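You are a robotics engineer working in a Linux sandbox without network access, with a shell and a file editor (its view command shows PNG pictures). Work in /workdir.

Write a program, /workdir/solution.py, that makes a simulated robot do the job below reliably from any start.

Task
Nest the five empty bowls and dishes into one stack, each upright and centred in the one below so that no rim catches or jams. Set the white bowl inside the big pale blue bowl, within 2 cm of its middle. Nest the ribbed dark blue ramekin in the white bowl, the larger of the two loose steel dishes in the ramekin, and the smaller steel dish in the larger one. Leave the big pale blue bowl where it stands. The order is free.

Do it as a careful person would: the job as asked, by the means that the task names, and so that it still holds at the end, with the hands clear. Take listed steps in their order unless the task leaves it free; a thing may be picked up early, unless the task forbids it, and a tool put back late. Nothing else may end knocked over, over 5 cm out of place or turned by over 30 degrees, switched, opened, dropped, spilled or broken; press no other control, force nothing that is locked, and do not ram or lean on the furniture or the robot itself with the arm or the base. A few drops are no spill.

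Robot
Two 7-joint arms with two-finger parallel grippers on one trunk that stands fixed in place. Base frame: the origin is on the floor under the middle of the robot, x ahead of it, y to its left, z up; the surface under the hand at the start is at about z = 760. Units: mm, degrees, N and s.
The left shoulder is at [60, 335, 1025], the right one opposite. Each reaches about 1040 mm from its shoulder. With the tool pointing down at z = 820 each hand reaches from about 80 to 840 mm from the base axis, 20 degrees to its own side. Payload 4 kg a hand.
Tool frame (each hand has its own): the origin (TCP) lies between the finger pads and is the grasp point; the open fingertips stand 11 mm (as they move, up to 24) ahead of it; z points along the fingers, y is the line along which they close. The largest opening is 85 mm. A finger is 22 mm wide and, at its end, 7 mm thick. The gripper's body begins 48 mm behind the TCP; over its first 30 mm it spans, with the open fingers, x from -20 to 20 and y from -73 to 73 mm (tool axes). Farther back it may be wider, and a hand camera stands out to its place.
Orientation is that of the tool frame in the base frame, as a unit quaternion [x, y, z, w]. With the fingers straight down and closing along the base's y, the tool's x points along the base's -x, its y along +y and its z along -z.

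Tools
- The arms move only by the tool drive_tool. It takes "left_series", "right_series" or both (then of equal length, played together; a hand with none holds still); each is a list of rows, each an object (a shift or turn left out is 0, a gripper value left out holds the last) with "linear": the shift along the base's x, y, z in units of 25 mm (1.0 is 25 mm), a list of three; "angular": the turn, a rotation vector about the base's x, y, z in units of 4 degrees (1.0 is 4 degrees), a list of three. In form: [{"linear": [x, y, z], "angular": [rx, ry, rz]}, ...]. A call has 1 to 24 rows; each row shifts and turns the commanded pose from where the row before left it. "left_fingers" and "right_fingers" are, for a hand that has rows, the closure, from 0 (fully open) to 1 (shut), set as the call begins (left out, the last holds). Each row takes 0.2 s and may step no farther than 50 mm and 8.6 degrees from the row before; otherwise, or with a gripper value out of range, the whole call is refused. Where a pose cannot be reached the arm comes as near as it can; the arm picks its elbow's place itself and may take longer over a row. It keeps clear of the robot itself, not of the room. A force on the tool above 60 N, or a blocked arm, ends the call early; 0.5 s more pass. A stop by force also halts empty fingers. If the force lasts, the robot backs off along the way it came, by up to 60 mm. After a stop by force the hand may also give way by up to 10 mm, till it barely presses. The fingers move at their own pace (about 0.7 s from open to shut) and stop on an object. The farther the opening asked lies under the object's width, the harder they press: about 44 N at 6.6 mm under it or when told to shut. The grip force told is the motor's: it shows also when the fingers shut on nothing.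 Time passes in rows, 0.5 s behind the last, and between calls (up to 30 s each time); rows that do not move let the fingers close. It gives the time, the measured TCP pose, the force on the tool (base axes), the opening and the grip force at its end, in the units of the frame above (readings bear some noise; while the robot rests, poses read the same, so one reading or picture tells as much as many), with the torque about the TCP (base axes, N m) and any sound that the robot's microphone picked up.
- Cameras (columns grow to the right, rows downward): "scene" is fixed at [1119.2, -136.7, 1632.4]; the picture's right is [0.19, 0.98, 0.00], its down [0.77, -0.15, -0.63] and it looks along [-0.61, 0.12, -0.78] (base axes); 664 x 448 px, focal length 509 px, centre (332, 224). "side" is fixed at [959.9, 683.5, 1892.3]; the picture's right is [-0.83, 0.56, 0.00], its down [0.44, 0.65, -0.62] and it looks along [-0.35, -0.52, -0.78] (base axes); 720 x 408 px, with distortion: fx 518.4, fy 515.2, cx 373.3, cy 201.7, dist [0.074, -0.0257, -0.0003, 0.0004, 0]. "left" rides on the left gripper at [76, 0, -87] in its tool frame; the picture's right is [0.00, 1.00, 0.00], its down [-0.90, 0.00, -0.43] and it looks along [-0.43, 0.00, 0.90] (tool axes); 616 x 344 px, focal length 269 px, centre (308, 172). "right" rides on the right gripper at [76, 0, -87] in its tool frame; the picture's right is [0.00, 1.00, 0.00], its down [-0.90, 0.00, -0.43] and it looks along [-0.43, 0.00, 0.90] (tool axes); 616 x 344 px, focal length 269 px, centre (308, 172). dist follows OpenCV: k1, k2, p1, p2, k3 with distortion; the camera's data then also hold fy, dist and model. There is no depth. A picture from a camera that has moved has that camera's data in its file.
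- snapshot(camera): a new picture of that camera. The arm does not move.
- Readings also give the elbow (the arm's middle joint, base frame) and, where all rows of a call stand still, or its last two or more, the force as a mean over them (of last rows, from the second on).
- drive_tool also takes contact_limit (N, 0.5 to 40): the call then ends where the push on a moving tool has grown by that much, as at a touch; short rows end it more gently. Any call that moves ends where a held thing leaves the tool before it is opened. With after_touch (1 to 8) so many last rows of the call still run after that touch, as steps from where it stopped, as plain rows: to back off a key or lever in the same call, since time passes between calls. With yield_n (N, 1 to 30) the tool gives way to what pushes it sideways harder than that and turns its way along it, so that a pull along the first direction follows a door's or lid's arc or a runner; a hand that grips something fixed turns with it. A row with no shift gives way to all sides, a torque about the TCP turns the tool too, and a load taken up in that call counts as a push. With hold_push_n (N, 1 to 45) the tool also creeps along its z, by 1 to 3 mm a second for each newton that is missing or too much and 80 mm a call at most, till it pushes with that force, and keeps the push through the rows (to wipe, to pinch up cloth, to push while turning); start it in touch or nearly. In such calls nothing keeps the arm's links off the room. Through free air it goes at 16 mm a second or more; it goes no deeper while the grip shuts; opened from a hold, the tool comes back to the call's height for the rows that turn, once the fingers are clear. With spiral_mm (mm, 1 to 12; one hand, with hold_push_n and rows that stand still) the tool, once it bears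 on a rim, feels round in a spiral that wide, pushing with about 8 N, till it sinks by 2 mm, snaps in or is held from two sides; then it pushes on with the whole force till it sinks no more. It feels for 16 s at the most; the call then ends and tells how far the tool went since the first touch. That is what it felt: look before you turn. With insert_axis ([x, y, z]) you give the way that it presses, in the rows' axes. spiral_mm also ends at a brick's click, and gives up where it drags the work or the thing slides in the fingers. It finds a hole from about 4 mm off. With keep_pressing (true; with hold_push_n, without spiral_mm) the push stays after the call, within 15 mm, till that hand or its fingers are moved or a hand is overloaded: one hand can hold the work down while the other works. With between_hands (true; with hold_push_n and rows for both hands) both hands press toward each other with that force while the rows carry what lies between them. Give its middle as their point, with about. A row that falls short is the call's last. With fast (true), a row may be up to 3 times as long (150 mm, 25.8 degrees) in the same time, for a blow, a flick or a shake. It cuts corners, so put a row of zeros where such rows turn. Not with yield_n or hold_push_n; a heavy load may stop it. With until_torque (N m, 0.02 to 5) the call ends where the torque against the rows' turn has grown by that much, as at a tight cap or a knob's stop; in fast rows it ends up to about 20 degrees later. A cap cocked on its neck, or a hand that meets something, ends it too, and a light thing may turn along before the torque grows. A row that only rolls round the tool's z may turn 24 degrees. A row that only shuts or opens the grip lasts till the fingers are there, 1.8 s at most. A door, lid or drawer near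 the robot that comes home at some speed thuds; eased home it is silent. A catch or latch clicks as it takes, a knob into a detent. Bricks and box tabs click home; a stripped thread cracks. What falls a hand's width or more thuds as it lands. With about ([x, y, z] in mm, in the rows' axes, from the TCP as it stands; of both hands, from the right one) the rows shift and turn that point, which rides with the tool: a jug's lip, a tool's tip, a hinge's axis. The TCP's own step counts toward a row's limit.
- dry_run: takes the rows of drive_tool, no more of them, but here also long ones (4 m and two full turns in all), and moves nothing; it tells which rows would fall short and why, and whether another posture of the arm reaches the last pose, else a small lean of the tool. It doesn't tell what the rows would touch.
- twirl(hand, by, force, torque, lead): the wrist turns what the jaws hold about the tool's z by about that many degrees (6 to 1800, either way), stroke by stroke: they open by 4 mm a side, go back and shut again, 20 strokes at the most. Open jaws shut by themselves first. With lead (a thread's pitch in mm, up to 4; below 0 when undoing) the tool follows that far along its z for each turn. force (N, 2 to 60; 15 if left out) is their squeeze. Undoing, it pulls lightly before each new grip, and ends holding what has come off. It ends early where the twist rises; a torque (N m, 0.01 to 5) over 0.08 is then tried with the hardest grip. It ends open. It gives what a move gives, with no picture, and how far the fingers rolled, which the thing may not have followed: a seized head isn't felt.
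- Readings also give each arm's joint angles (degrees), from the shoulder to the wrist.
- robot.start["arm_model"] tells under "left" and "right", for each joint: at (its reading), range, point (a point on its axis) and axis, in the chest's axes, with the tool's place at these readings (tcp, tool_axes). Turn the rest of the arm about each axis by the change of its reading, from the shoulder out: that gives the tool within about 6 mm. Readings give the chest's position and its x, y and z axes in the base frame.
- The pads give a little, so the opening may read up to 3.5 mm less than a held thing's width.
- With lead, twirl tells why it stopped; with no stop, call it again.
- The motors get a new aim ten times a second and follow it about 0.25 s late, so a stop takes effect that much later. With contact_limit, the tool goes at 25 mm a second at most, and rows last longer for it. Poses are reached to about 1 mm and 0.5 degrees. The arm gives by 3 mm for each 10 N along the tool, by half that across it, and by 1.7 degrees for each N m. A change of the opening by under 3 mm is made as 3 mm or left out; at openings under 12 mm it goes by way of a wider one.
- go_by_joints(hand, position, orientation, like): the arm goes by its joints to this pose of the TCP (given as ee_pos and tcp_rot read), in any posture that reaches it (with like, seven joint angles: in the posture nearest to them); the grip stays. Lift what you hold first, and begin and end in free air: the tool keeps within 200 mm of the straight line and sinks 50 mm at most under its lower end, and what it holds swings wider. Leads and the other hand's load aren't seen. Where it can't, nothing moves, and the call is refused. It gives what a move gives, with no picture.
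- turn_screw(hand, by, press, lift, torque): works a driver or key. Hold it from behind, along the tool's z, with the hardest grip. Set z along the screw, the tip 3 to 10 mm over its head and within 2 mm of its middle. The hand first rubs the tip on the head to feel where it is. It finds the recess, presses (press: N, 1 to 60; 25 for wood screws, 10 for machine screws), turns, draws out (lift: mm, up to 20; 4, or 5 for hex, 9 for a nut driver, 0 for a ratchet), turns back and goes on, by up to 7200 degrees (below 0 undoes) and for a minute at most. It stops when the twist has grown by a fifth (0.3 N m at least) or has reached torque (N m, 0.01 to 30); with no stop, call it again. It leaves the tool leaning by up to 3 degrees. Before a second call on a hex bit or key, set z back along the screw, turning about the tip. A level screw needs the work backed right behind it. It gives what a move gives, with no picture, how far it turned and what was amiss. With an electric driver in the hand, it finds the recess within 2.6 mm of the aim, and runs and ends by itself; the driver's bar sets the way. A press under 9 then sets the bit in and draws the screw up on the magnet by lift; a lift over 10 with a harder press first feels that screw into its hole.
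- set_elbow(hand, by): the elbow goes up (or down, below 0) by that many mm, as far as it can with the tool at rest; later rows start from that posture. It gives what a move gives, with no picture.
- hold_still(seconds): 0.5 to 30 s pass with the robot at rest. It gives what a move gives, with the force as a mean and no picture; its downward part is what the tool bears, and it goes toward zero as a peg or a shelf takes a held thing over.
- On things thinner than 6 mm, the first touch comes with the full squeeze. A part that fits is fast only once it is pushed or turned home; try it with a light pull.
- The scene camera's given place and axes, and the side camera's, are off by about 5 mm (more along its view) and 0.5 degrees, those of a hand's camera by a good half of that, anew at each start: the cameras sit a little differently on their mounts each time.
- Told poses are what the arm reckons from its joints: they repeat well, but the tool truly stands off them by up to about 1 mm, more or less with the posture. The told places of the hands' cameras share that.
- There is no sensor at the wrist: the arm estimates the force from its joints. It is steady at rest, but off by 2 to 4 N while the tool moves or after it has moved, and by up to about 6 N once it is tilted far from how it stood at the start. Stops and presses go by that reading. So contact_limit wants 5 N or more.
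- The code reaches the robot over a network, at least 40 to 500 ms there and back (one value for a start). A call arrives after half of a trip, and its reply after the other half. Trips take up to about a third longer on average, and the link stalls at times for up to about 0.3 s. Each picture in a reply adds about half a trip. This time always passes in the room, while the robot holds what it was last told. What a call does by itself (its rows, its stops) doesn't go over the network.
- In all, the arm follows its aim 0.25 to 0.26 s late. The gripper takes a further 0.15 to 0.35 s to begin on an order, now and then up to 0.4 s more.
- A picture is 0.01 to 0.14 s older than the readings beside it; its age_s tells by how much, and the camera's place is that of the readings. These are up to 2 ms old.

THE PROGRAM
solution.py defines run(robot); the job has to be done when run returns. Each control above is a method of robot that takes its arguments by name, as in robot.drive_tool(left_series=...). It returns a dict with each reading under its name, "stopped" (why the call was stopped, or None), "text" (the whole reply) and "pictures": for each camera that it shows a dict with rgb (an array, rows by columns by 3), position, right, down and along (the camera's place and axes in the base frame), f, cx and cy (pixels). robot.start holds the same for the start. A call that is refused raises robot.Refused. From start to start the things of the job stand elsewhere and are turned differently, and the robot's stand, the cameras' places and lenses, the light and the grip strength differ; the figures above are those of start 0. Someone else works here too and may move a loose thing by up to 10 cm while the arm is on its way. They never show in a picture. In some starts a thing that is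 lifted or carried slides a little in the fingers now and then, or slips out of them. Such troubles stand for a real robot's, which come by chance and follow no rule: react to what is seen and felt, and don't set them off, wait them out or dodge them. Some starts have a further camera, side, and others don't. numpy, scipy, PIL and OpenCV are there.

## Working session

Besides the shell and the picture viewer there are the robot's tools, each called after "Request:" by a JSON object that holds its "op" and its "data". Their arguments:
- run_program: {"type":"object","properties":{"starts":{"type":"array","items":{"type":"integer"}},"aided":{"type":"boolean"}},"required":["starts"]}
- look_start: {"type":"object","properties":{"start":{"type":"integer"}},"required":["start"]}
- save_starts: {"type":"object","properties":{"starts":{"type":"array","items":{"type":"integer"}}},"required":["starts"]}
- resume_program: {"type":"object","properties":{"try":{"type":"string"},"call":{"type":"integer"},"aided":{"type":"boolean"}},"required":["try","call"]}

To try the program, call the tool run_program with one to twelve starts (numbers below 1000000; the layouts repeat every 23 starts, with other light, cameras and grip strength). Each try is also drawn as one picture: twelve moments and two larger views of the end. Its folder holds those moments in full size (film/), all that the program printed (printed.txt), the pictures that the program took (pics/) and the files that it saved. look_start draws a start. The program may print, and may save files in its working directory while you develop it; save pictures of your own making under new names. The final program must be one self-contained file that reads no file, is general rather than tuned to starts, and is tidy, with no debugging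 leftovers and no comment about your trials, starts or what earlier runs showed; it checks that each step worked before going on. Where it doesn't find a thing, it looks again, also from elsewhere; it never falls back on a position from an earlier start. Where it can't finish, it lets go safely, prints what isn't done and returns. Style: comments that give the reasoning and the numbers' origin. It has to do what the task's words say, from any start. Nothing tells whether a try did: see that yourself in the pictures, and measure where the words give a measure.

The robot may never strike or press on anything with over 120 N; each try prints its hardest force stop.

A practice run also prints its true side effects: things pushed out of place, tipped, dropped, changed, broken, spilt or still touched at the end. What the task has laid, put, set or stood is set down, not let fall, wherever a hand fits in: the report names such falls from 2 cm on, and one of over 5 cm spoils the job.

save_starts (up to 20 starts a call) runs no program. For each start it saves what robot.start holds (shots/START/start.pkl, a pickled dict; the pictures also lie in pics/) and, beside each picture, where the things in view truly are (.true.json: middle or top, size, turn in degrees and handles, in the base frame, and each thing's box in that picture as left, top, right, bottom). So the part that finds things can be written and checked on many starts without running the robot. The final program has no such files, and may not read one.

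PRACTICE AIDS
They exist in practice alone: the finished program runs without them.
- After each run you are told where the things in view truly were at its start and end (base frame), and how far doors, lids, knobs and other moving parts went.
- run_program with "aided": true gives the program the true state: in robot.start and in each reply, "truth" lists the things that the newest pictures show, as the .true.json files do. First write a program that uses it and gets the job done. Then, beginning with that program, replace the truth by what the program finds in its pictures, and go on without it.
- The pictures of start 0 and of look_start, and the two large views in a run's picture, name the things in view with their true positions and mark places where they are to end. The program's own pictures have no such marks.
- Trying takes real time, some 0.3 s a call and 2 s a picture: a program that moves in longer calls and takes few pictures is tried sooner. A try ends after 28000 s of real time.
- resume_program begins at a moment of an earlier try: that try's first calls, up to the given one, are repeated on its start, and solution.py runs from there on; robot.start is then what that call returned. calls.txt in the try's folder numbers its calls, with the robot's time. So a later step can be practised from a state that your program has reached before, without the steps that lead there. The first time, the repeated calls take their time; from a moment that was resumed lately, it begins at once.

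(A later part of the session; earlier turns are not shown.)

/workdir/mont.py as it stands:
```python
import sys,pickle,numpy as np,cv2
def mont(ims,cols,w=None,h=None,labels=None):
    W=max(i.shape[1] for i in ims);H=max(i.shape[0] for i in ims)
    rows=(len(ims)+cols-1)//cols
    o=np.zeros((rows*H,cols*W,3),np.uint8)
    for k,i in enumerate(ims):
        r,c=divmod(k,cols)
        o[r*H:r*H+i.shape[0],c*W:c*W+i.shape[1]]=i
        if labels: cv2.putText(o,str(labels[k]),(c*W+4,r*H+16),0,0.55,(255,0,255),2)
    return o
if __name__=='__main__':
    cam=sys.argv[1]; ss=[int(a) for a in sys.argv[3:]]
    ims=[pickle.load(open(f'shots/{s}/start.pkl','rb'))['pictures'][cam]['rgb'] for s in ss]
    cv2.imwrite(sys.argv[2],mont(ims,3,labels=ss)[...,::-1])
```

Request:
{"op": "run_program", "data": {"starts": [6900,6901,6902,6903,6904,6905,6906,6907,6908,6909,6910,6930]}}

```text
start 6900: the program ran to its end; ended at 414 s after 205 calls; force stops 0; side effects: none; picture: runs/027_start6900/film.png
truly, at the start (base frame, mm): rice bowl middle [545.0, 153.0, 783.0], turned -11.0 degrees; wash bowl top [573.0, -69.0, 767.0], turned 153.0 degrees; ramekin middle [593.0, -398.0, 783.0], turned -64.0 degrees; weighing dish middle [684.0, 335.0, 771.0], turned -124.0 degrees; small weighing dish middle [682.0, -241.0, 768.0], turned -134.0 degrees; wash bowl middle [573.0, -69.0, 788.0], turned 153.0 degrees
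truly, at the end (base frame, mm): rice bowl middle [571.0, -69.0, 790.0], turned -10.0 degrees; wash bowl top [573.0, -69.0, 767.0], turned 153.0 degrees; ramekin middle [571.0, -69.0, 815.0], turned -16.0 degrees; weighing dish middle [571.0, -70.0, 810.0], turned -154.0 degrees; small weighing dish middle [572.0, -70.0, 812.0], turned -119.0 degrees
truly, parts that move: tare key slides from 0 (shut) to 1 (open) mm: -0 at the start, -0 to -0 on the way, -0 at the end; mode key slides from 0 (shut) to 1 (open) mm: -0 at the start, -0 to -0 on the way, -0 at the end; power key slides from 0 (shut) to 1 (open) mm: -0 at the start, -0 to -0 on the way, -0 at the end; tester slider slides from 0 (shut) to 20 (open) mm: 0 at the start, 0 to 0 on the way, 0 at the end; left work table drawer slides from 0 (shut) to 661 (open) mm: 0 at the start, 0 to 0 on the way, 0 at the end; case hook turns from 0 (shut) to 70 (open) degrees: 0 at the start, 0 to 0 on the way, 0 at the end; weight case lid turns from 0 (shut) to 92 (open) degrees: -0 at the start, -0 to -0 on the way, -0 at the end; tester needle turns from -44 (shut) to 46 (open) degrees: -44 at the start, -44 to -44 on the way, -44 at the end
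The white bowl sits in the big pale blue bowl.
The ramekin sits in the white bowl.
Setback with the larger steel dish: the larger steel dish has been moved.
The larger steel dish sits in the ramekin.
The smaller steel dish sits in the larger steel dish.
All five are nested.

start 6901: the program ran to its end; ended at 334 s after 194 calls; force stops 0; side effects: none; picture: runs/027_start6901/film.png
truly, at the start (base frame, mm): rice bowl middle [664.0, 110.0, 783.0], turned -166.0 degrees; wash bowl top [623.0, -52.0, 767.0], turned 84.0 degrees; ramekin middle [630.0, -434.0, 783.0], turned -22.0 degrees; weighing dish middle [643.0, 433.0, 771.0], turned 20.0 degrees; small weighing dish middle [720.0, -212.0, 768.0], turned -170.0 degrees; wash bowl middle [623.0, -52.0, 788.0], turned 84.0 degrees
truly, at the end (base frame, mm): rice bowl middle [622.0, -53.0, 790.0], turned 179.0 degrees; wash bowl top [623.0, -52.0, 767.0], turned 84.0 degrees; ramekin middle [622.0, -53.0, 816.0], turned 25.0 degrees; weighing dish middle [621.0, -54.0, 811.0], turned -26.0 degrees; small weighing dish middle [623.0, -54.0, 813.0], turned -154.0 degrees
truly, parts that move: tare key slides from 0 (shut) to 1 (open) mm: -0 at the start, -0 to -0 on the way, -0 at the end; mode key slides from 0 (shut) to 1 (open) mm: -0 at the start, -0 to -0 on the way, -0 at the end; power key slides from 0 (shut) to 1 (open) mm: -0 at the start, -0 to -0 on the way, -0 at the end; tester slider slides from 0 (shut) to 20 (open) mm: 0 at the start, 0 to 0 on the way, 0 at the end; left work table drawer slides from 0 (shut) to 661 (open) mm: 0 at the start, 0 to 0 on the way, 0 at the end; case hook turns from 0 (shut) to 70 (open) degrees: 0 at the start, 0 to 0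 on the way, 0 at the end; weight case lid turns from 0 (shut) to 92 (open) degrees: -0 at the start, -0 to -0 on the way, -0 at the end; tester needle turns from -44 (shut) to 46 (open) degrees: -44 at the start, -44 to -44 on the way, -44 at the end
The white bowl sits in the big pale blue bowl.
The ramekin sits in the white bowl.
The larger steel dish sits in the ramekin.
The smaller steel dish sits in the larger steel dish.
All five are nested.

start 6902: the program ran to its end; ended at 362 s after 210 calls; force stops 0; side effects: none; picture: runs/027_start6902/film.png
truly, at the start (base frame, mm): rice bowl middle [629.0, 165.0, 783.0], turned 23.0 degrees; wash bowl top [560.0, -24.0, 767.0], turned 176.0 degrees; ramekin middle [568.0, -421.0, 783.0], turned -12.0 degrees; weighing dish middle [726.0, 358.0, 771.0], turned 168.0 degrees; small weighing dish middle [671.0, -314.0, 768.0], turned 177.0 degrees; wash bowl middle [560.0, -24.0, 788.0], turned 176.0 degrees
truly, at the end (base frame, mm): rice bowl middle [558.0, -25.0, 790.0], turned 9.0 degrees; wash bowl top [559.0, -24.0, 767.0], turned 176.0 degrees; ramekin middle [558.0, -25.0, 815.0], turned 32.0 degrees; weighing dish middle [558.0, -26.0, 811.0], turned 136.0 degrees; small weighing dish middle [559.0, -27.0, 813.0], turned -152.0 degrees
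truly, parts that move: tare key slides from 0 (shut) to 1 (open) mm: -0 at the start, -0 to -0 on the way, -0 at the end; mode key slides from 0 (shut) to 1 (open) mm: -0 at the start, -0 to -0 on the way, -0 at the end; power key slides from 0 (shut) to 1 (open) mm: -0 at the start, -0 to -0 on the way, -0 at the end; tester slider slides from 0 (shut) to 20 (open) mm: 0 at the start, 0 to 0 on the way, 0 at the end; left work table drawer slides from 0 (shut) to 661 (open) mm: 0 at the start, 0 to 0 on the way, 0 at the end; case hook turns from 0 (shut) to 70 (open) degrees: 0 at the start, 0 to 0 on the way, 0 at the end; tester needle turns from -44 (shut) to 46 (open) degrees: -44 at the start, -44 to -44 on the way, -44 at the end
The white bowl sits in the big pale blue bowl.
The ramekin sits in the white bowl.
Setback with the larger steel dish: the larger steel dish has been moved.
The larger steel dish sits in the ramekin.
The smaller steel dish sits in the larger steel dish.
All five are nested.

start 6903: the program ran to its end; ended at 333 s after 188 calls; force stops 0; side effects: none; picture: runs/027_start6903/film.png
truly, at the start (base frame, mm): rice bowl middle [593.0, 166.0, 783.0], turned -153.0 degrees; wash bowl top [650.0, 0.0, 767.0], turned -90.0 degrees; ramekin middle [700.0, -281.0, 783.0], turned 171.0 degrees; weighing dish middle [680.0, 303.0, 771.0], turned 22.0 degrees; small weighing dish middle [545.0, -145.0, 768.0], turned -71.0 degrees; wash bowl middle [650.0, 0.0, 788.0], turned -90.0 degrees
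truly, at the end (base frame, mm): rice bowl middle [649.0, 0.0, 790.0], turned -167.0 degrees; wash bowl top [650.0, 0.0, 767.0], turned -90.0 degrees; ramekin middle [649.0, -1.0, 816.0], turned -115.0 degrees; weighing dish middle [649.0, -1.0, 811.0], turned -8.0 degrees; small weighing dish middle [648.0, -2.0, 813.0], turned -72.0 degrees
truly, parts that move: tester slider slides from 0 (shut) to 20 (open) mm: 0 at the start, 0 to 0 on the way, 0 at the end; tare key slides from 0 (shut) to 1 (open) mm: -0 at the start, -0 to -0 on the way, -0 at the end; mode key slides from 0 (shut) to 1 (open) mm: -0 at the start, -0 to -0 on the way, -0 at the end; power key slides from 0 (shut) to 1 (open) mm: -0 at the start, -0 to -0 on the way, -0 at the end; right work table drawer slides from 0 (shut) to 661 (open) mm: 0 at the start, 0 to 0 on the way, 0 at the end; left work table drawer slides from 0 (shut) to 661 (open) mm: 0 at the start, 0 to 0 on the way, 0 at the end; case hook turns from 0 (shut) to 70 (open) degrees: 0 at the start, 0 to 0 on the way, 0 at the end; weight case lid turns from 0 (shut) to 92 (open) degrees: -0 at the start, -0 to -0 on the way, -0 at the end
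The white bowl sits in the big pale blue bowl.
The ramekin sits in the white bowl.
The larger steel dish sits in the ramekin.
The smaller steel dish sits in the larger steel dish.
All five are nested.

start 6904: the program ran to its end; ended at 349 s after 200 calls; force stops 0; side effects: none; picture: runs/027_start6904/film.png
truly, at the start (base frame, mm): rice bowl middle [607.0, 198.0, 783.0], turned -140.0 degrees; wash bowl top [566.0, 19.0, 767.0], turned -86.0 degrees; ramekin middle [611.0, -172.0, 783.0], turned 132.0 degrees; weighing dish middle [698.0, 335.0, 771.0], turned -127.0 degrees; small weighing dish middle [682.0, -337.0, 768.0], turned 70.0 degrees; wash bowl middle [566.0, 19.0, 788.0], turned -86.0 degrees
truly, at the end (base frame, mm): rice bowl middle [564.0, 20.0, 790.0], turned -156.0 degrees; wash bowl top [565.0, 19.0, 767.0], turned -87.0 degrees; ramekin middle [564.0, 20.0, 816.0], turned 162.0 degrees; weighing dish middle [565.0, 19.0, 811.0], turned -158.0 degrees; small weighing dish middle [565.0, 19.0, 813.0], turned 99.0 degrees
truly, parts that move: tare key slides from 0 (shut) to 1 (open) mm: -0 at the start, -0 to -0 on the way, -0 at the end; mode key slides from 0 (shut) to 1 (open) mm: -0 at the start, -0 to -0 on the way, -0 at the end; power key slides from 0 (shut) to 1 (open) mm: -0 at the start, -0 to -0 on the way, -0 at the end; tester slider slides from 0 (shut) to 20 (open) mm: 0 at the start, 0 to 0 on the way, 0 at the end; left work table drawer slides from 0 (shut) to 661 (open) mm: 0 at the start, 0 to 0 on the way, 0 at the end; right work table drawer slides from 0 (shut) to 661 (open) mm: 0 at the start, 0 to 0 on the way, 0 at the end; case hook turns from 0 (shut) to 70 (open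) degrees: 0 at the start, 0 to 0 on the way, 0 at the end; weight case lid turns from 0 (shut) to 92 (open) degrees: -0 at the start, -0 to -0 on the way, -0 at the end
The white bowl sits in the big pale blue bowl.
The ramekin sits in the white bowl.
The larger steel dish sits in the ramekin.
The smaller steel dish sits in the larger steel dish.
All five are nested.

start 6905: the program ran to its end; ended at 326 s after 194 calls; force stops 0; side effects: none; picture: runs/027_start6905/film.png
truly, at the start (base frame, mm): rice bowl middle [571.0, 207.0, 783.0], turned 90.0 degrees; wash bowl top [632.0, -49.0, 767.0], turned -126.0 degrees; ramekin middle [658.0, -222.0, 783.0], turned 82.0 degrees; weighing dish middle [676.0, 386.0, 771.0], turned -103.0 degrees; small weighing dish middle [616.0, -387.0, 768.0], turned -111.0 degrees; wash bowl middle [632.0, -49.0, 788.0], turned -126.0 degrees
truly, at the end (base frame, mm): rice bowl middle [630.0, -50.0, 790.0], turned 75.0 degrees; wash bowl top [631.0, -49.0, 767.0], turned -125.0 degrees; ramekin middle [630.0, -50.0, 815.0], turned 97.0 degrees; weighing dish middle [630.0, -50.0, 811.0], turned -134.0 degrees; small weighing dish middle [630.0, -49.0, 813.0], turned -81.0 degrees
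truly, parts that move: tare key slides from 0 (shut) to 1 (open) mm: -0 at the start, -0 to -0 on the way, -0 at the end; mode key slides from 0 (shut) to 1 (open) mm: -0 at the start, -0 to -0 on the way, -0 at the end; power key slides from 0 (shut) to 1 (open) mm: -0 at the start, -0 to -0 on the way, -0 at the end; tester slider slides from 0 (shut) to 20 (open) mm: 0 at the start, 0 to 0 on the way, 0 at the end; left work table drawer slides from 0 (shut) to 661 (open) mm: 0 at the start, 0 to 0 on the way, 0 at the end; case hook turns from 0 (shut) to 70 (open) degrees: 0 at the start, 0 to 0 on the way, 0 at the end; weight case lid turns from 0 (shut) to 92 (open) degrees: -0 at the start, -0 to -0 on the way, -0 at the end; tester needle turns from -44 (shut) to 46 (open) degrees: -44 at the start, -44 to -44 on the way, -44 at the end
The white bowl sits in the big pale blue bowl.
The ramekin sits in the white bowl.
The larger steel dish sits in the ramekin.
The smaller steel dish sits in the larger steel dish.
All five are nested.

start 6906: the program ran to its end; ended at 330 s after 190 calls; force stops 0; side effects: none; picture: runs/027_start6906/film.png
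truly, at the start (base frame, mm): rice bowl middle [552.0, 338.0, 783.0], turned -144.0 degrees; wash bowl top [595.0, 117.0, 767.0], turned -128.0 degrees; ramekin middle [578.0, -402.0, 783.0], turned 138.0 degrees; weighing dish middle [732.0, 367.0, 771.0], turned 17.0 degrees; small weighing dish middle [660.0, -236.0, 768.0], turned -169.0 degrees; wash bowl middle [595.0, 117.0, 788.0], turned -128.0 degrees; tester slider middle [794.0, -387.0, 777.0], slid to 0.0 (shut 0.0, open 20.0); calibration weight middle [896.0, -179.0, 795.0], turned -74.0 degrees; pocket scale middle [880.0, -50.0, 773.0], turned -90.0 degrees
truly, at the end (base frame, mm): rice bowl middle [596.0, 117.0, 790.0], turned -157.0 degrees; wash bowl top [595.0, 117.0, 767.0], turned -128.0 degrees; ramekin middle [596.0, 117.0, 815.0], turned -87.0 degrees; weighing dish middle [596.0, 117.0, 811.0], turned -13.0 degrees; small weighing dish middle [597.0, 118.0, 812.0], turned -137.0 degrees
truly, parts that move: tester slider slides from 0 (shut) to 20 (open) mm: 0 at the start, 0 to 0 on the way, 0 at the end; tare key slides from 0 (shut) to 1 (open) mm: -0 at the start, -0 to -0 on the way, -0 at the end; mode key slides from 0 (shut) to 1 (open) mm: -0 at the start, -0 to -0 on the way, -0 at the end; power key slides from 0 (shut) to 1 (open) mm: -0 at the start, -0 to -0 on the way, -0 at the end; case hook turns from 0 (shut) to 70 (open) degrees: 0 at the start, 0 to 0 on the way, 0 at the end; weight case lid turns from 0 (shut) to 92 (open) degrees: -0 at the start, -0 to -0 on the way, -0 at the end; tester needle turns from -44 (shut) to 46 (open) degrees: -44 at the start, -44 to -44 on the way, -44 at the end
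The white bowl sits in the big pale blue bowl.
The ramekin sits in the white bowl.
The larger steel dish sits in the ramekin.
The smaller steel dish sits in the larger steel dish.
All five are nested.

start 6907: the program ran to its end; ended at 392 s after 230 calls; force stops 0; side effects: none; picture: runs/027_start6907/film.png
truly, at the start (base frame, mm): rice bowl middle [660.0, 217.0, 783.0], turned -83.0 degrees; wash bowl top [596.0, -36.0, 767.0], turned -70.0 degrees; ramekin middle [596.0, -496.0, 783.0], turned -84.0 degrees; weighing dish middle [809.0, 255.0, 771.0], turned -57.0 degrees; small weighing dish middle [720.0, -200.0, 768.0], turned -90.0 degrees; wash bowl middle [596.0, -36.0, 788.0], turned -70.0 degrees; tester slider middle [794.0, -387.0, 777.0], slid to 0.0 (shut 0.0, open 20.0)
truly, at the end (base frame, mm): rice bowl middle [595.0, -37.0, 790.0], turned -98.0 degrees; wash bowl top [596.0, -36.0, 767.0], turned -70.0 degrees; ramekin middle [595.0, -37.0, 815.0], turned -39.0 degrees; weighing dish middle [595.0, -35.0, 811.0], turned -91.0 degrees; small weighing dish middle [597.0, -35.0, 813.0], turned -75.0 degrees
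truly, parts that move: tester slider slides from 0 (shut) to 20 (open) mm: 0 at the start, 0 to 0 on the way, 0 at the end; tare key slides from 0 (shut) to 1 (open) mm: -0 at the start, -0 to -0 on the way, -0 at the end; mode key slides from 0 (shut) to 1 (open) mm: -0 at the start, -0 to -0 on the way, -0 at the end; power key slides from 0 (shut) to 1 (open) mm: -0 at the start, -0 to -0 on the way, -0 at the end; left work table drawer slides from 0 (shut) to 661 (open) mm: 0 at the start, 0 to 0 on the way, 0 at the end; weight case lid turns from 0 (shut) to 92 (open) degrees: -0 at the start, -0 to -0 on the way, -0 at the end; case hook turns from 0 (shut) to 70 (open) degrees: 0 at the start, 0 to 0 on the way, 0 at the end
The white bowl sits in the big pale blue bowl.
The ramekin sits in the white bowl.
Setback with the larger steel dish: the larger steel dish has been moved.
The larger steel dish sits in the ramekin.
The smaller steel dish sits in the larger steel dish.
All five are nested.

start 6908: the program ran to its end; ended at 351 s after 196 calls; force stops 0; side effects: none; picture: runs/027_start6908/film.png
truly, at the start (base frame, mm): rice bowl middle [572.0, 321.0, 783.0], turned -106.0 degrees; wash bowl top [534.0, -106.0, 767.0], turned 100.0 degrees; ramekin middle [489.0, -380.0, 783.0], turned -81.0 degrees; weighing dish middle [705.0, 420.0, 771.0], turned -168.0 degrees; small weighing dish middle [670.0, -200.0, 768.0], turned -90.0 degrees; wash bowl middle [534.0, -106.0, 788.0], turned 100.0 degrees
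truly, at the end (base frame, mm): rice bowl middle [534.0, -106.0, 790.0], turned -135.0 degrees; wash bowl top [534.0, -106.0, 767.0], turned 101.0 degrees; ramekin middle [534.0, -106.0, 815.0], turned -51.0 degrees; weighing dish middle [534.0, -108.0, 810.0], turned 147.0 degrees; small weighing dish middle [534.0, -107.0, 812.0], turned -74.0 degrees; tester slider middle [745.0, -387.0, 777.0], slid to 0.0 (shut 0.0, open 20.0); beaker middle [770.0, 615.0, 795.0], turned -90.0 degrees
truly, parts that move: tester slider slides from 0 (shut) to 20 (open) mm: 0 at the start, 0 to 0 on the way, 0 at the end; tare key slides from 0 (shut) to 1 (open) mm: -0 at the start, -0 to -0 on the way, -0 at the end; mode key slides from 0 (shut) to 1 (open) mm: -0 at the start, -0 to -0 on the way, -0 at the end; power key slides from 0 (shut) to 1 (open) mm: -0 at the start, -0 to -0 on the way, -0 at the end; right work table drawer slides from 0 (shut) to 661 (open) mm: 0 at the start, 0 to 0 on the way, 0 at the end; left work table drawer slides from 0 (shut) to 661 (open) mm: 0 at the start, 0 to 0 on the way, 0 at the end; right balance pan turns from 0 (shut) to 8 (open) degrees: 0 at the start, 0 to 0 on the way, 0 at the end; weight case lid turns from 0 (shut) to 92 (open) degrees: -0 at the start, -0 to -0 on the way, -0 at the end
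The white bowl sits in the big pale blue bowl.
The ramekin sits in the white bowl.
The larger steel dish sits in the ramekin.
The smaller steel dish sits in the larger steel dish.
All five are nested.

start 6909: the program ran to its end; ended at 382 s after 220 calls; force stops 0; side effects: none; picture: runs/027_start6909/film.png
truly, at the start (base frame, mm): rice bowl middle [606.0, 117.0, 783.0], turned -73.0 degrees; wash bowl top [605.0, -115.0, 767.0], turned 89.0 degrees; ramekin middle [707.0, -265.0, 783.0], turned 166.0 degrees; weighing dish middle [575.0, 257.0, 771.0], turned 9.0 degrees; small weighing dish middle [574.0, -424.0, 768.0], turned -77.0 degrees; wash bowl middle [605.0, -115.0, 788.0], turned 89.0 degrees
truly, at the end (base frame, mm): rice bowl middle [604.0, -117.0, 790.0], turned -86.0 degrees; wash bowl top [605.0, -115.0, 767.0], turned 89.0 degrees; ramekin middle [604.0, -117.0, 815.0], turned -180.0 degrees; weighing dish middle [605.0, -117.0, 811.0], turned -21.0 degrees; small weighing dish middle [606.0, -117.0, 813.0], turned -46.0 degrees
truly, parts that move: tare key slides from 0 (shut) to 1 (open) mm: -0 at the start, -0 to -0 on the way, -0 at the end; mode key slides from 0 (shut) to 1 (open) mm: -0 at the start, -0 to -0 on the way, -0 at the end; power key slides from 0 (shut) to 1 (open) mm: -0 at the start, -0 to -0 on the way, -0 at the end; tester slider slides from 0 (shut) to 20 (open) mm: 0 at the start, 0 to 0 on the way, 0 at the end; left work table drawer slides from 0 (shut) to 661 (open) mm: 0 at the start, 0 to 0 on the way, 0 at the end; case hook turns from 0 (shut) to 70 (open) degrees: 0 at the start, 0 to 0 on the way, 0 at the end; tester needle turns from -44 (shut) to 46 (open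) degrees: -44 at the start, -44 to -44 on the way, -44 at the end; weight case lid turns from 0 (shut) to 92 (open) degrees: -0 at the start, -0 to -0 on the way, -0 at the end
The white bowl sits in the big pale blue bowl.
The ramekin sits in the white bowl.
The larger steel dish sits in the ramekin.
The smaller steel dish sits in the larger steel dish.
All five are nested.

start 6910: the program ran to its end; ended at 316 s after 188 calls; force stops 0; side effects: none; picture: runs/027_start6910/film.png
truly, at the start (base frame, mm): rice bowl middle [610.0, 172.0, 783.0], turned 53.0 degrees; wash bowl top [563.0, -134.0, 767.0], turned -103.0 degrees; ramekin middle [630.0, -406.0, 783.0], turned -7.0 degrees; weighing dish middle [607.0, 342.0, 771.0], turned -48.0 degrees; small weighing dish middle [619.0, -287.0, 768.0], turned -2.0 degrees; wash bowl middle [563.0, -134.0, 788.0], turned -103.0 degrees; tester slider middle [744.0, -387.0, 777.0], slid to 0.0 (shut 0.0, open 20.0); calibration weight middle [846.0, -179.0, 795.0], turned -74.0 degrees; battery tester middle [766.0, -420.0, 770.0], turned -90.0 degrees; pocket scale middle [830.0, -50.0, 773.0], turned -90.0 degrees
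truly, at the end (base frame, mm): rice bowl middle [561.0, -135.0, 790.0], turned 39.0 degrees; wash bowl top [563.0, -134.0, 767.0], turned -103.0 degrees; ramekin middle [561.0, -134.0, 815.0], turned 21.0 degrees; weighing dish middle [562.0, -134.0, 811.0], turned -93.0 degrees; small weighing dish middle [563.0, -134.0, 813.0], turned 15.0 degrees; tester slider middle [744.0, -387.0, 777.0], slid to 0.0 (shut 0.0, open 20.0)
truly, parts that move: tester slider slides from 0 (shut) to 20 (open) mm: 0 at the start, 0 to 0 on the way, 0 at the end; tare key slides from 0 (shut) to 1 (open) mm: -0 at the start, -0 to -0 on the way, -0 at the end; mode key slides from 0 (shut) to 1 (open) mm: -0 at the start, -0 to -0 on the way, -0 at the end; power key slides from 0 (shut) to 1 (open) mm: -0 at the start, -0 to -0 on the way, -0 at the end; weight case lid turns from 0 (shut) to 92 (open) degrees: -0 at the start, -0 to -0 on the way, -0 at the end; tester needle turns from -44 (shut) to 46 (open) degrees: -44 at the start, -44 to -44 on the way, -44 at the end; case hook turns from 0 (shut) to 70 (open) degrees: 0 at the start, 0 to 0 on the way, 0 at the end
The white bowl sits in the big pale blue bowl.
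The ramekin sits in the white bowl.
The larger steel dish sits in the ramekin.
The smaller steel dish sits in the larger steel dish.
All five are nested.

start 6930: the program ran to its end; ended at 462 s after 239 calls; force stops 0; side effects: none; picture: runs/027_start6930/film.png
truly, at the start (base frame, mm): rice bowl middle [660.0, 217.0, 783.0], turned -83.0 degrees; wash bowl top [596.0, -36.0, 767.0], turned -70.0 degrees; ramekin middle [596.0, -496.0, 783.0], turned -84.0 degrees; weighing dish middle [809.0, 255.0, 771.0], turned -57.0 degrees; small weighing dish middle [720.0, -200.0, 768.0], turned -90.0 degrees; wash bowl middle [596.0, -36.0, 788.0], turned -70.0 degrees
truly, at the end (base frame, mm): rice bowl middle [596.0, -37.0, 790.0], turned -99.0 degrees; wash bowl top [595.0, -36.0, 767.0], turned -70.0 degrees; ramekin middle [596.0, -37.0, 815.0], turned -41.0 degrees; weighing dish middle [596.0, -38.0, 810.0], turned -70.0 degrees; small weighing dish middle [597.0, -38.0, 812.0], turned -75.0 degrees
truly, parts that move: tare key slides from 0 (shut) to 1 (open) mm: -0 at the start, -0 to -0 on the way, -0 at the end; mode key slides from 0 (shut) to 1 (open) mm: -0 at the start, -0 to -0 on the way, -0 at the end; power key slides from 0 (shut) to 1 (open) mm: -0 at the start, -0 to -0 on the way, -0 at the end; tester slider slides from 0 (shut) to 20 (open) mm: 0 at the start, 0 to 0 on the way, 0 at the end; left work table drawer slides from 0 (shut) to 661 (open) mm: 0 at the start, 0 to 0 on the way, 0 at the end; case hook turns from 0 (shut) to 70 (open) degrees: 0 at the start, 0 to 0 on the way, 0 at the end; weight case lid turns from 0 (shut) to 92 (open) degrees: -0 at the start, -0 to -0 on the way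, -0 at the end; tester needle turns from -44 (shut) to 46 (open) degrees: -44 at the start, -44 to -44 on the way, -44 at the end
The white bowl sits in the big pale blue bowl.
Setback with the ramekin: the ramekin has been moved.
The ramekin sits in the white bowl.
The larger steel dish sits in the ramekin.
The smaller steel dish sits in the larger steel dish.
All five are nested.
```

```bash
cd /workdir; cat ends.py; ls runs/026_start6911 runs/026_start6911/film
```

```text
# montage of the last hand picture of each try (the final check of the stack)
import sys,glob,cv2,numpy as np
from mont import mont
ims=[];L=[]
for d in sorted(glob.glob('runs/%s_start*'%sys.argv[1])):
    f=sorted(x for x in glob.glob(d+'/pics/*.png') if 'left' in x or 'right' in x)[-2]
    im=cv2.imread(f)[20:260,168:448]; ims.append(cv2.resize(im,None,fx=1.3,fy=1.3,interpolation=cv2.INTER_CUBIC)[...,::-1].copy()); L.append(d[5:])
cv2.imwrite('v/a.png',mont(ims,4,labels=L)[...,::-1])
runs/026_start6911:
calls.txt
film
film.png
pics
printed.txt
solution.py

runs/026_start6911/film:
00_0s.png
01_21s.png
02_53s.png
03_70s.png
04_91s.png
05_112s.png
06_141s.png
07_171s.png
08_201s.png
09_240s.png
10_302s.png
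11_357s.png
```

```bash
cd /workdir; python3 ends.py 026 && cp v/a.png v/end26.png && python3 ends.py 027 && cp v/a.png v/end27.png; cat runs/02[67]_*/printed.txt | grep Setback | sed 's/.*dish: //; s/.*ramekin: //' | sort | uniq -c; cmp solution.py runs/027_start6930/solution.py && cmp solution.py runs/026_start6911/solution.py && echo "solution.py is the tested file"
```

```text
      6 the larger steel dish has been moved.
      2 the ramekin has been moved.
      2 the smaller steel dish has been moved.
      1 the smaller steel dish is out of the left arm's reach.
solution.py is the tested file
```

View /workdir/v/end26.png

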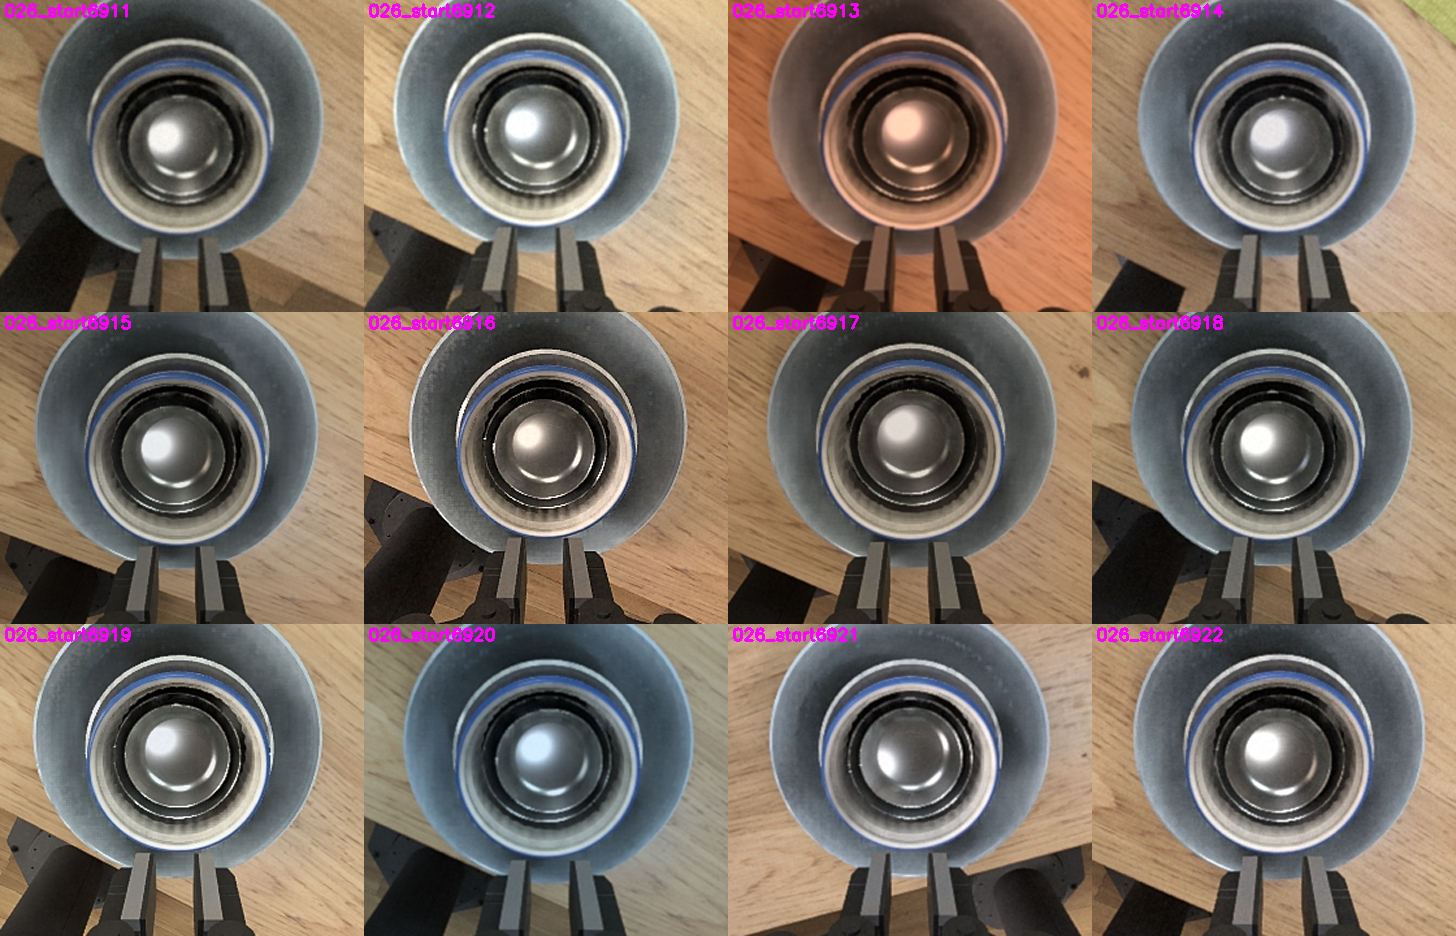

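View /workdir/v/end27.png

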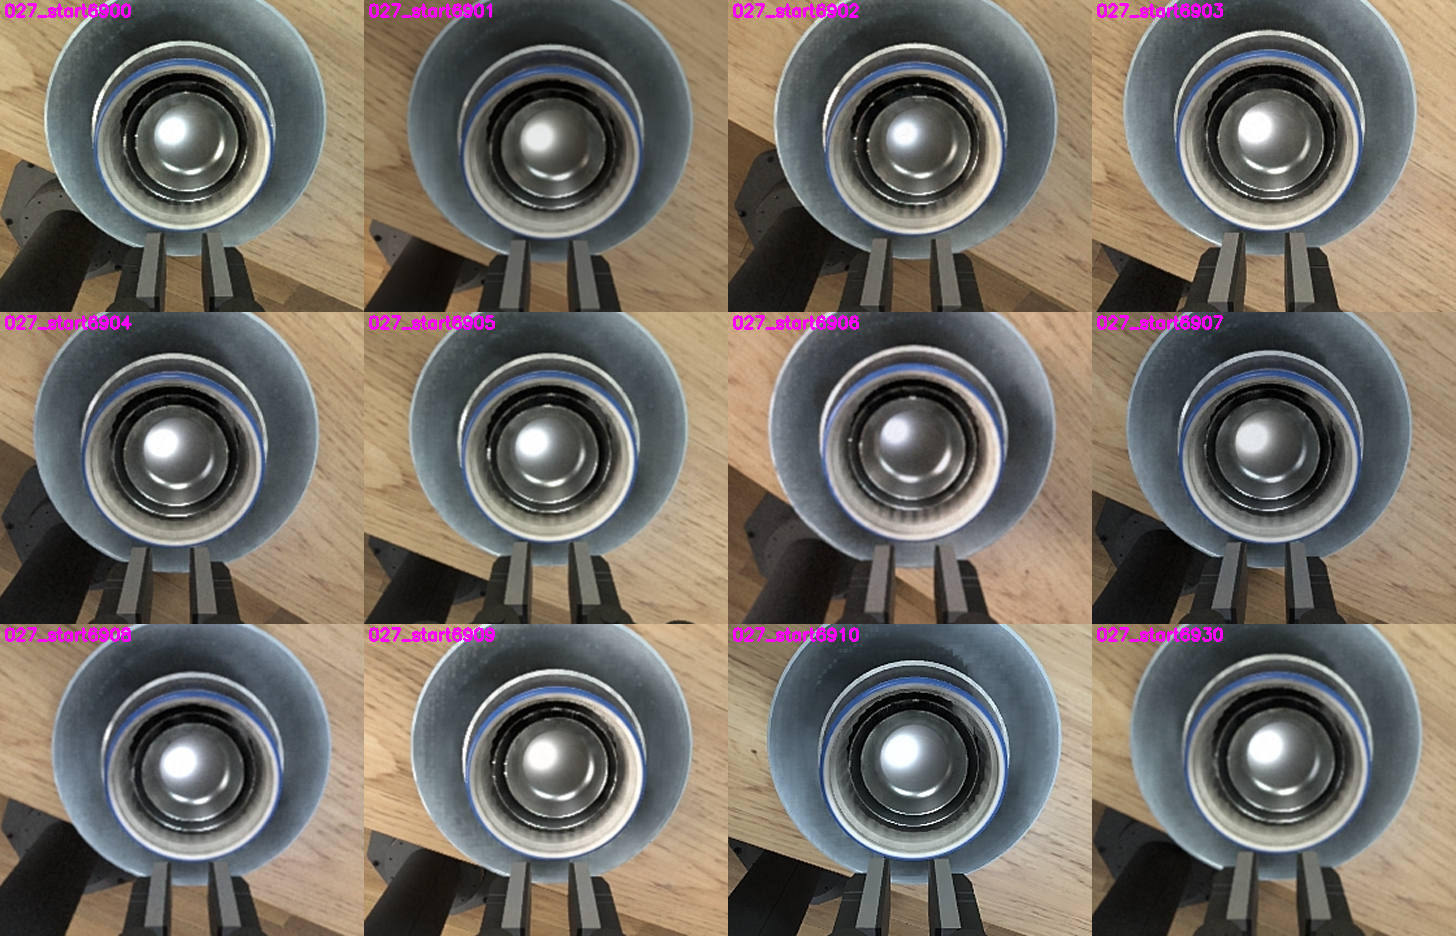

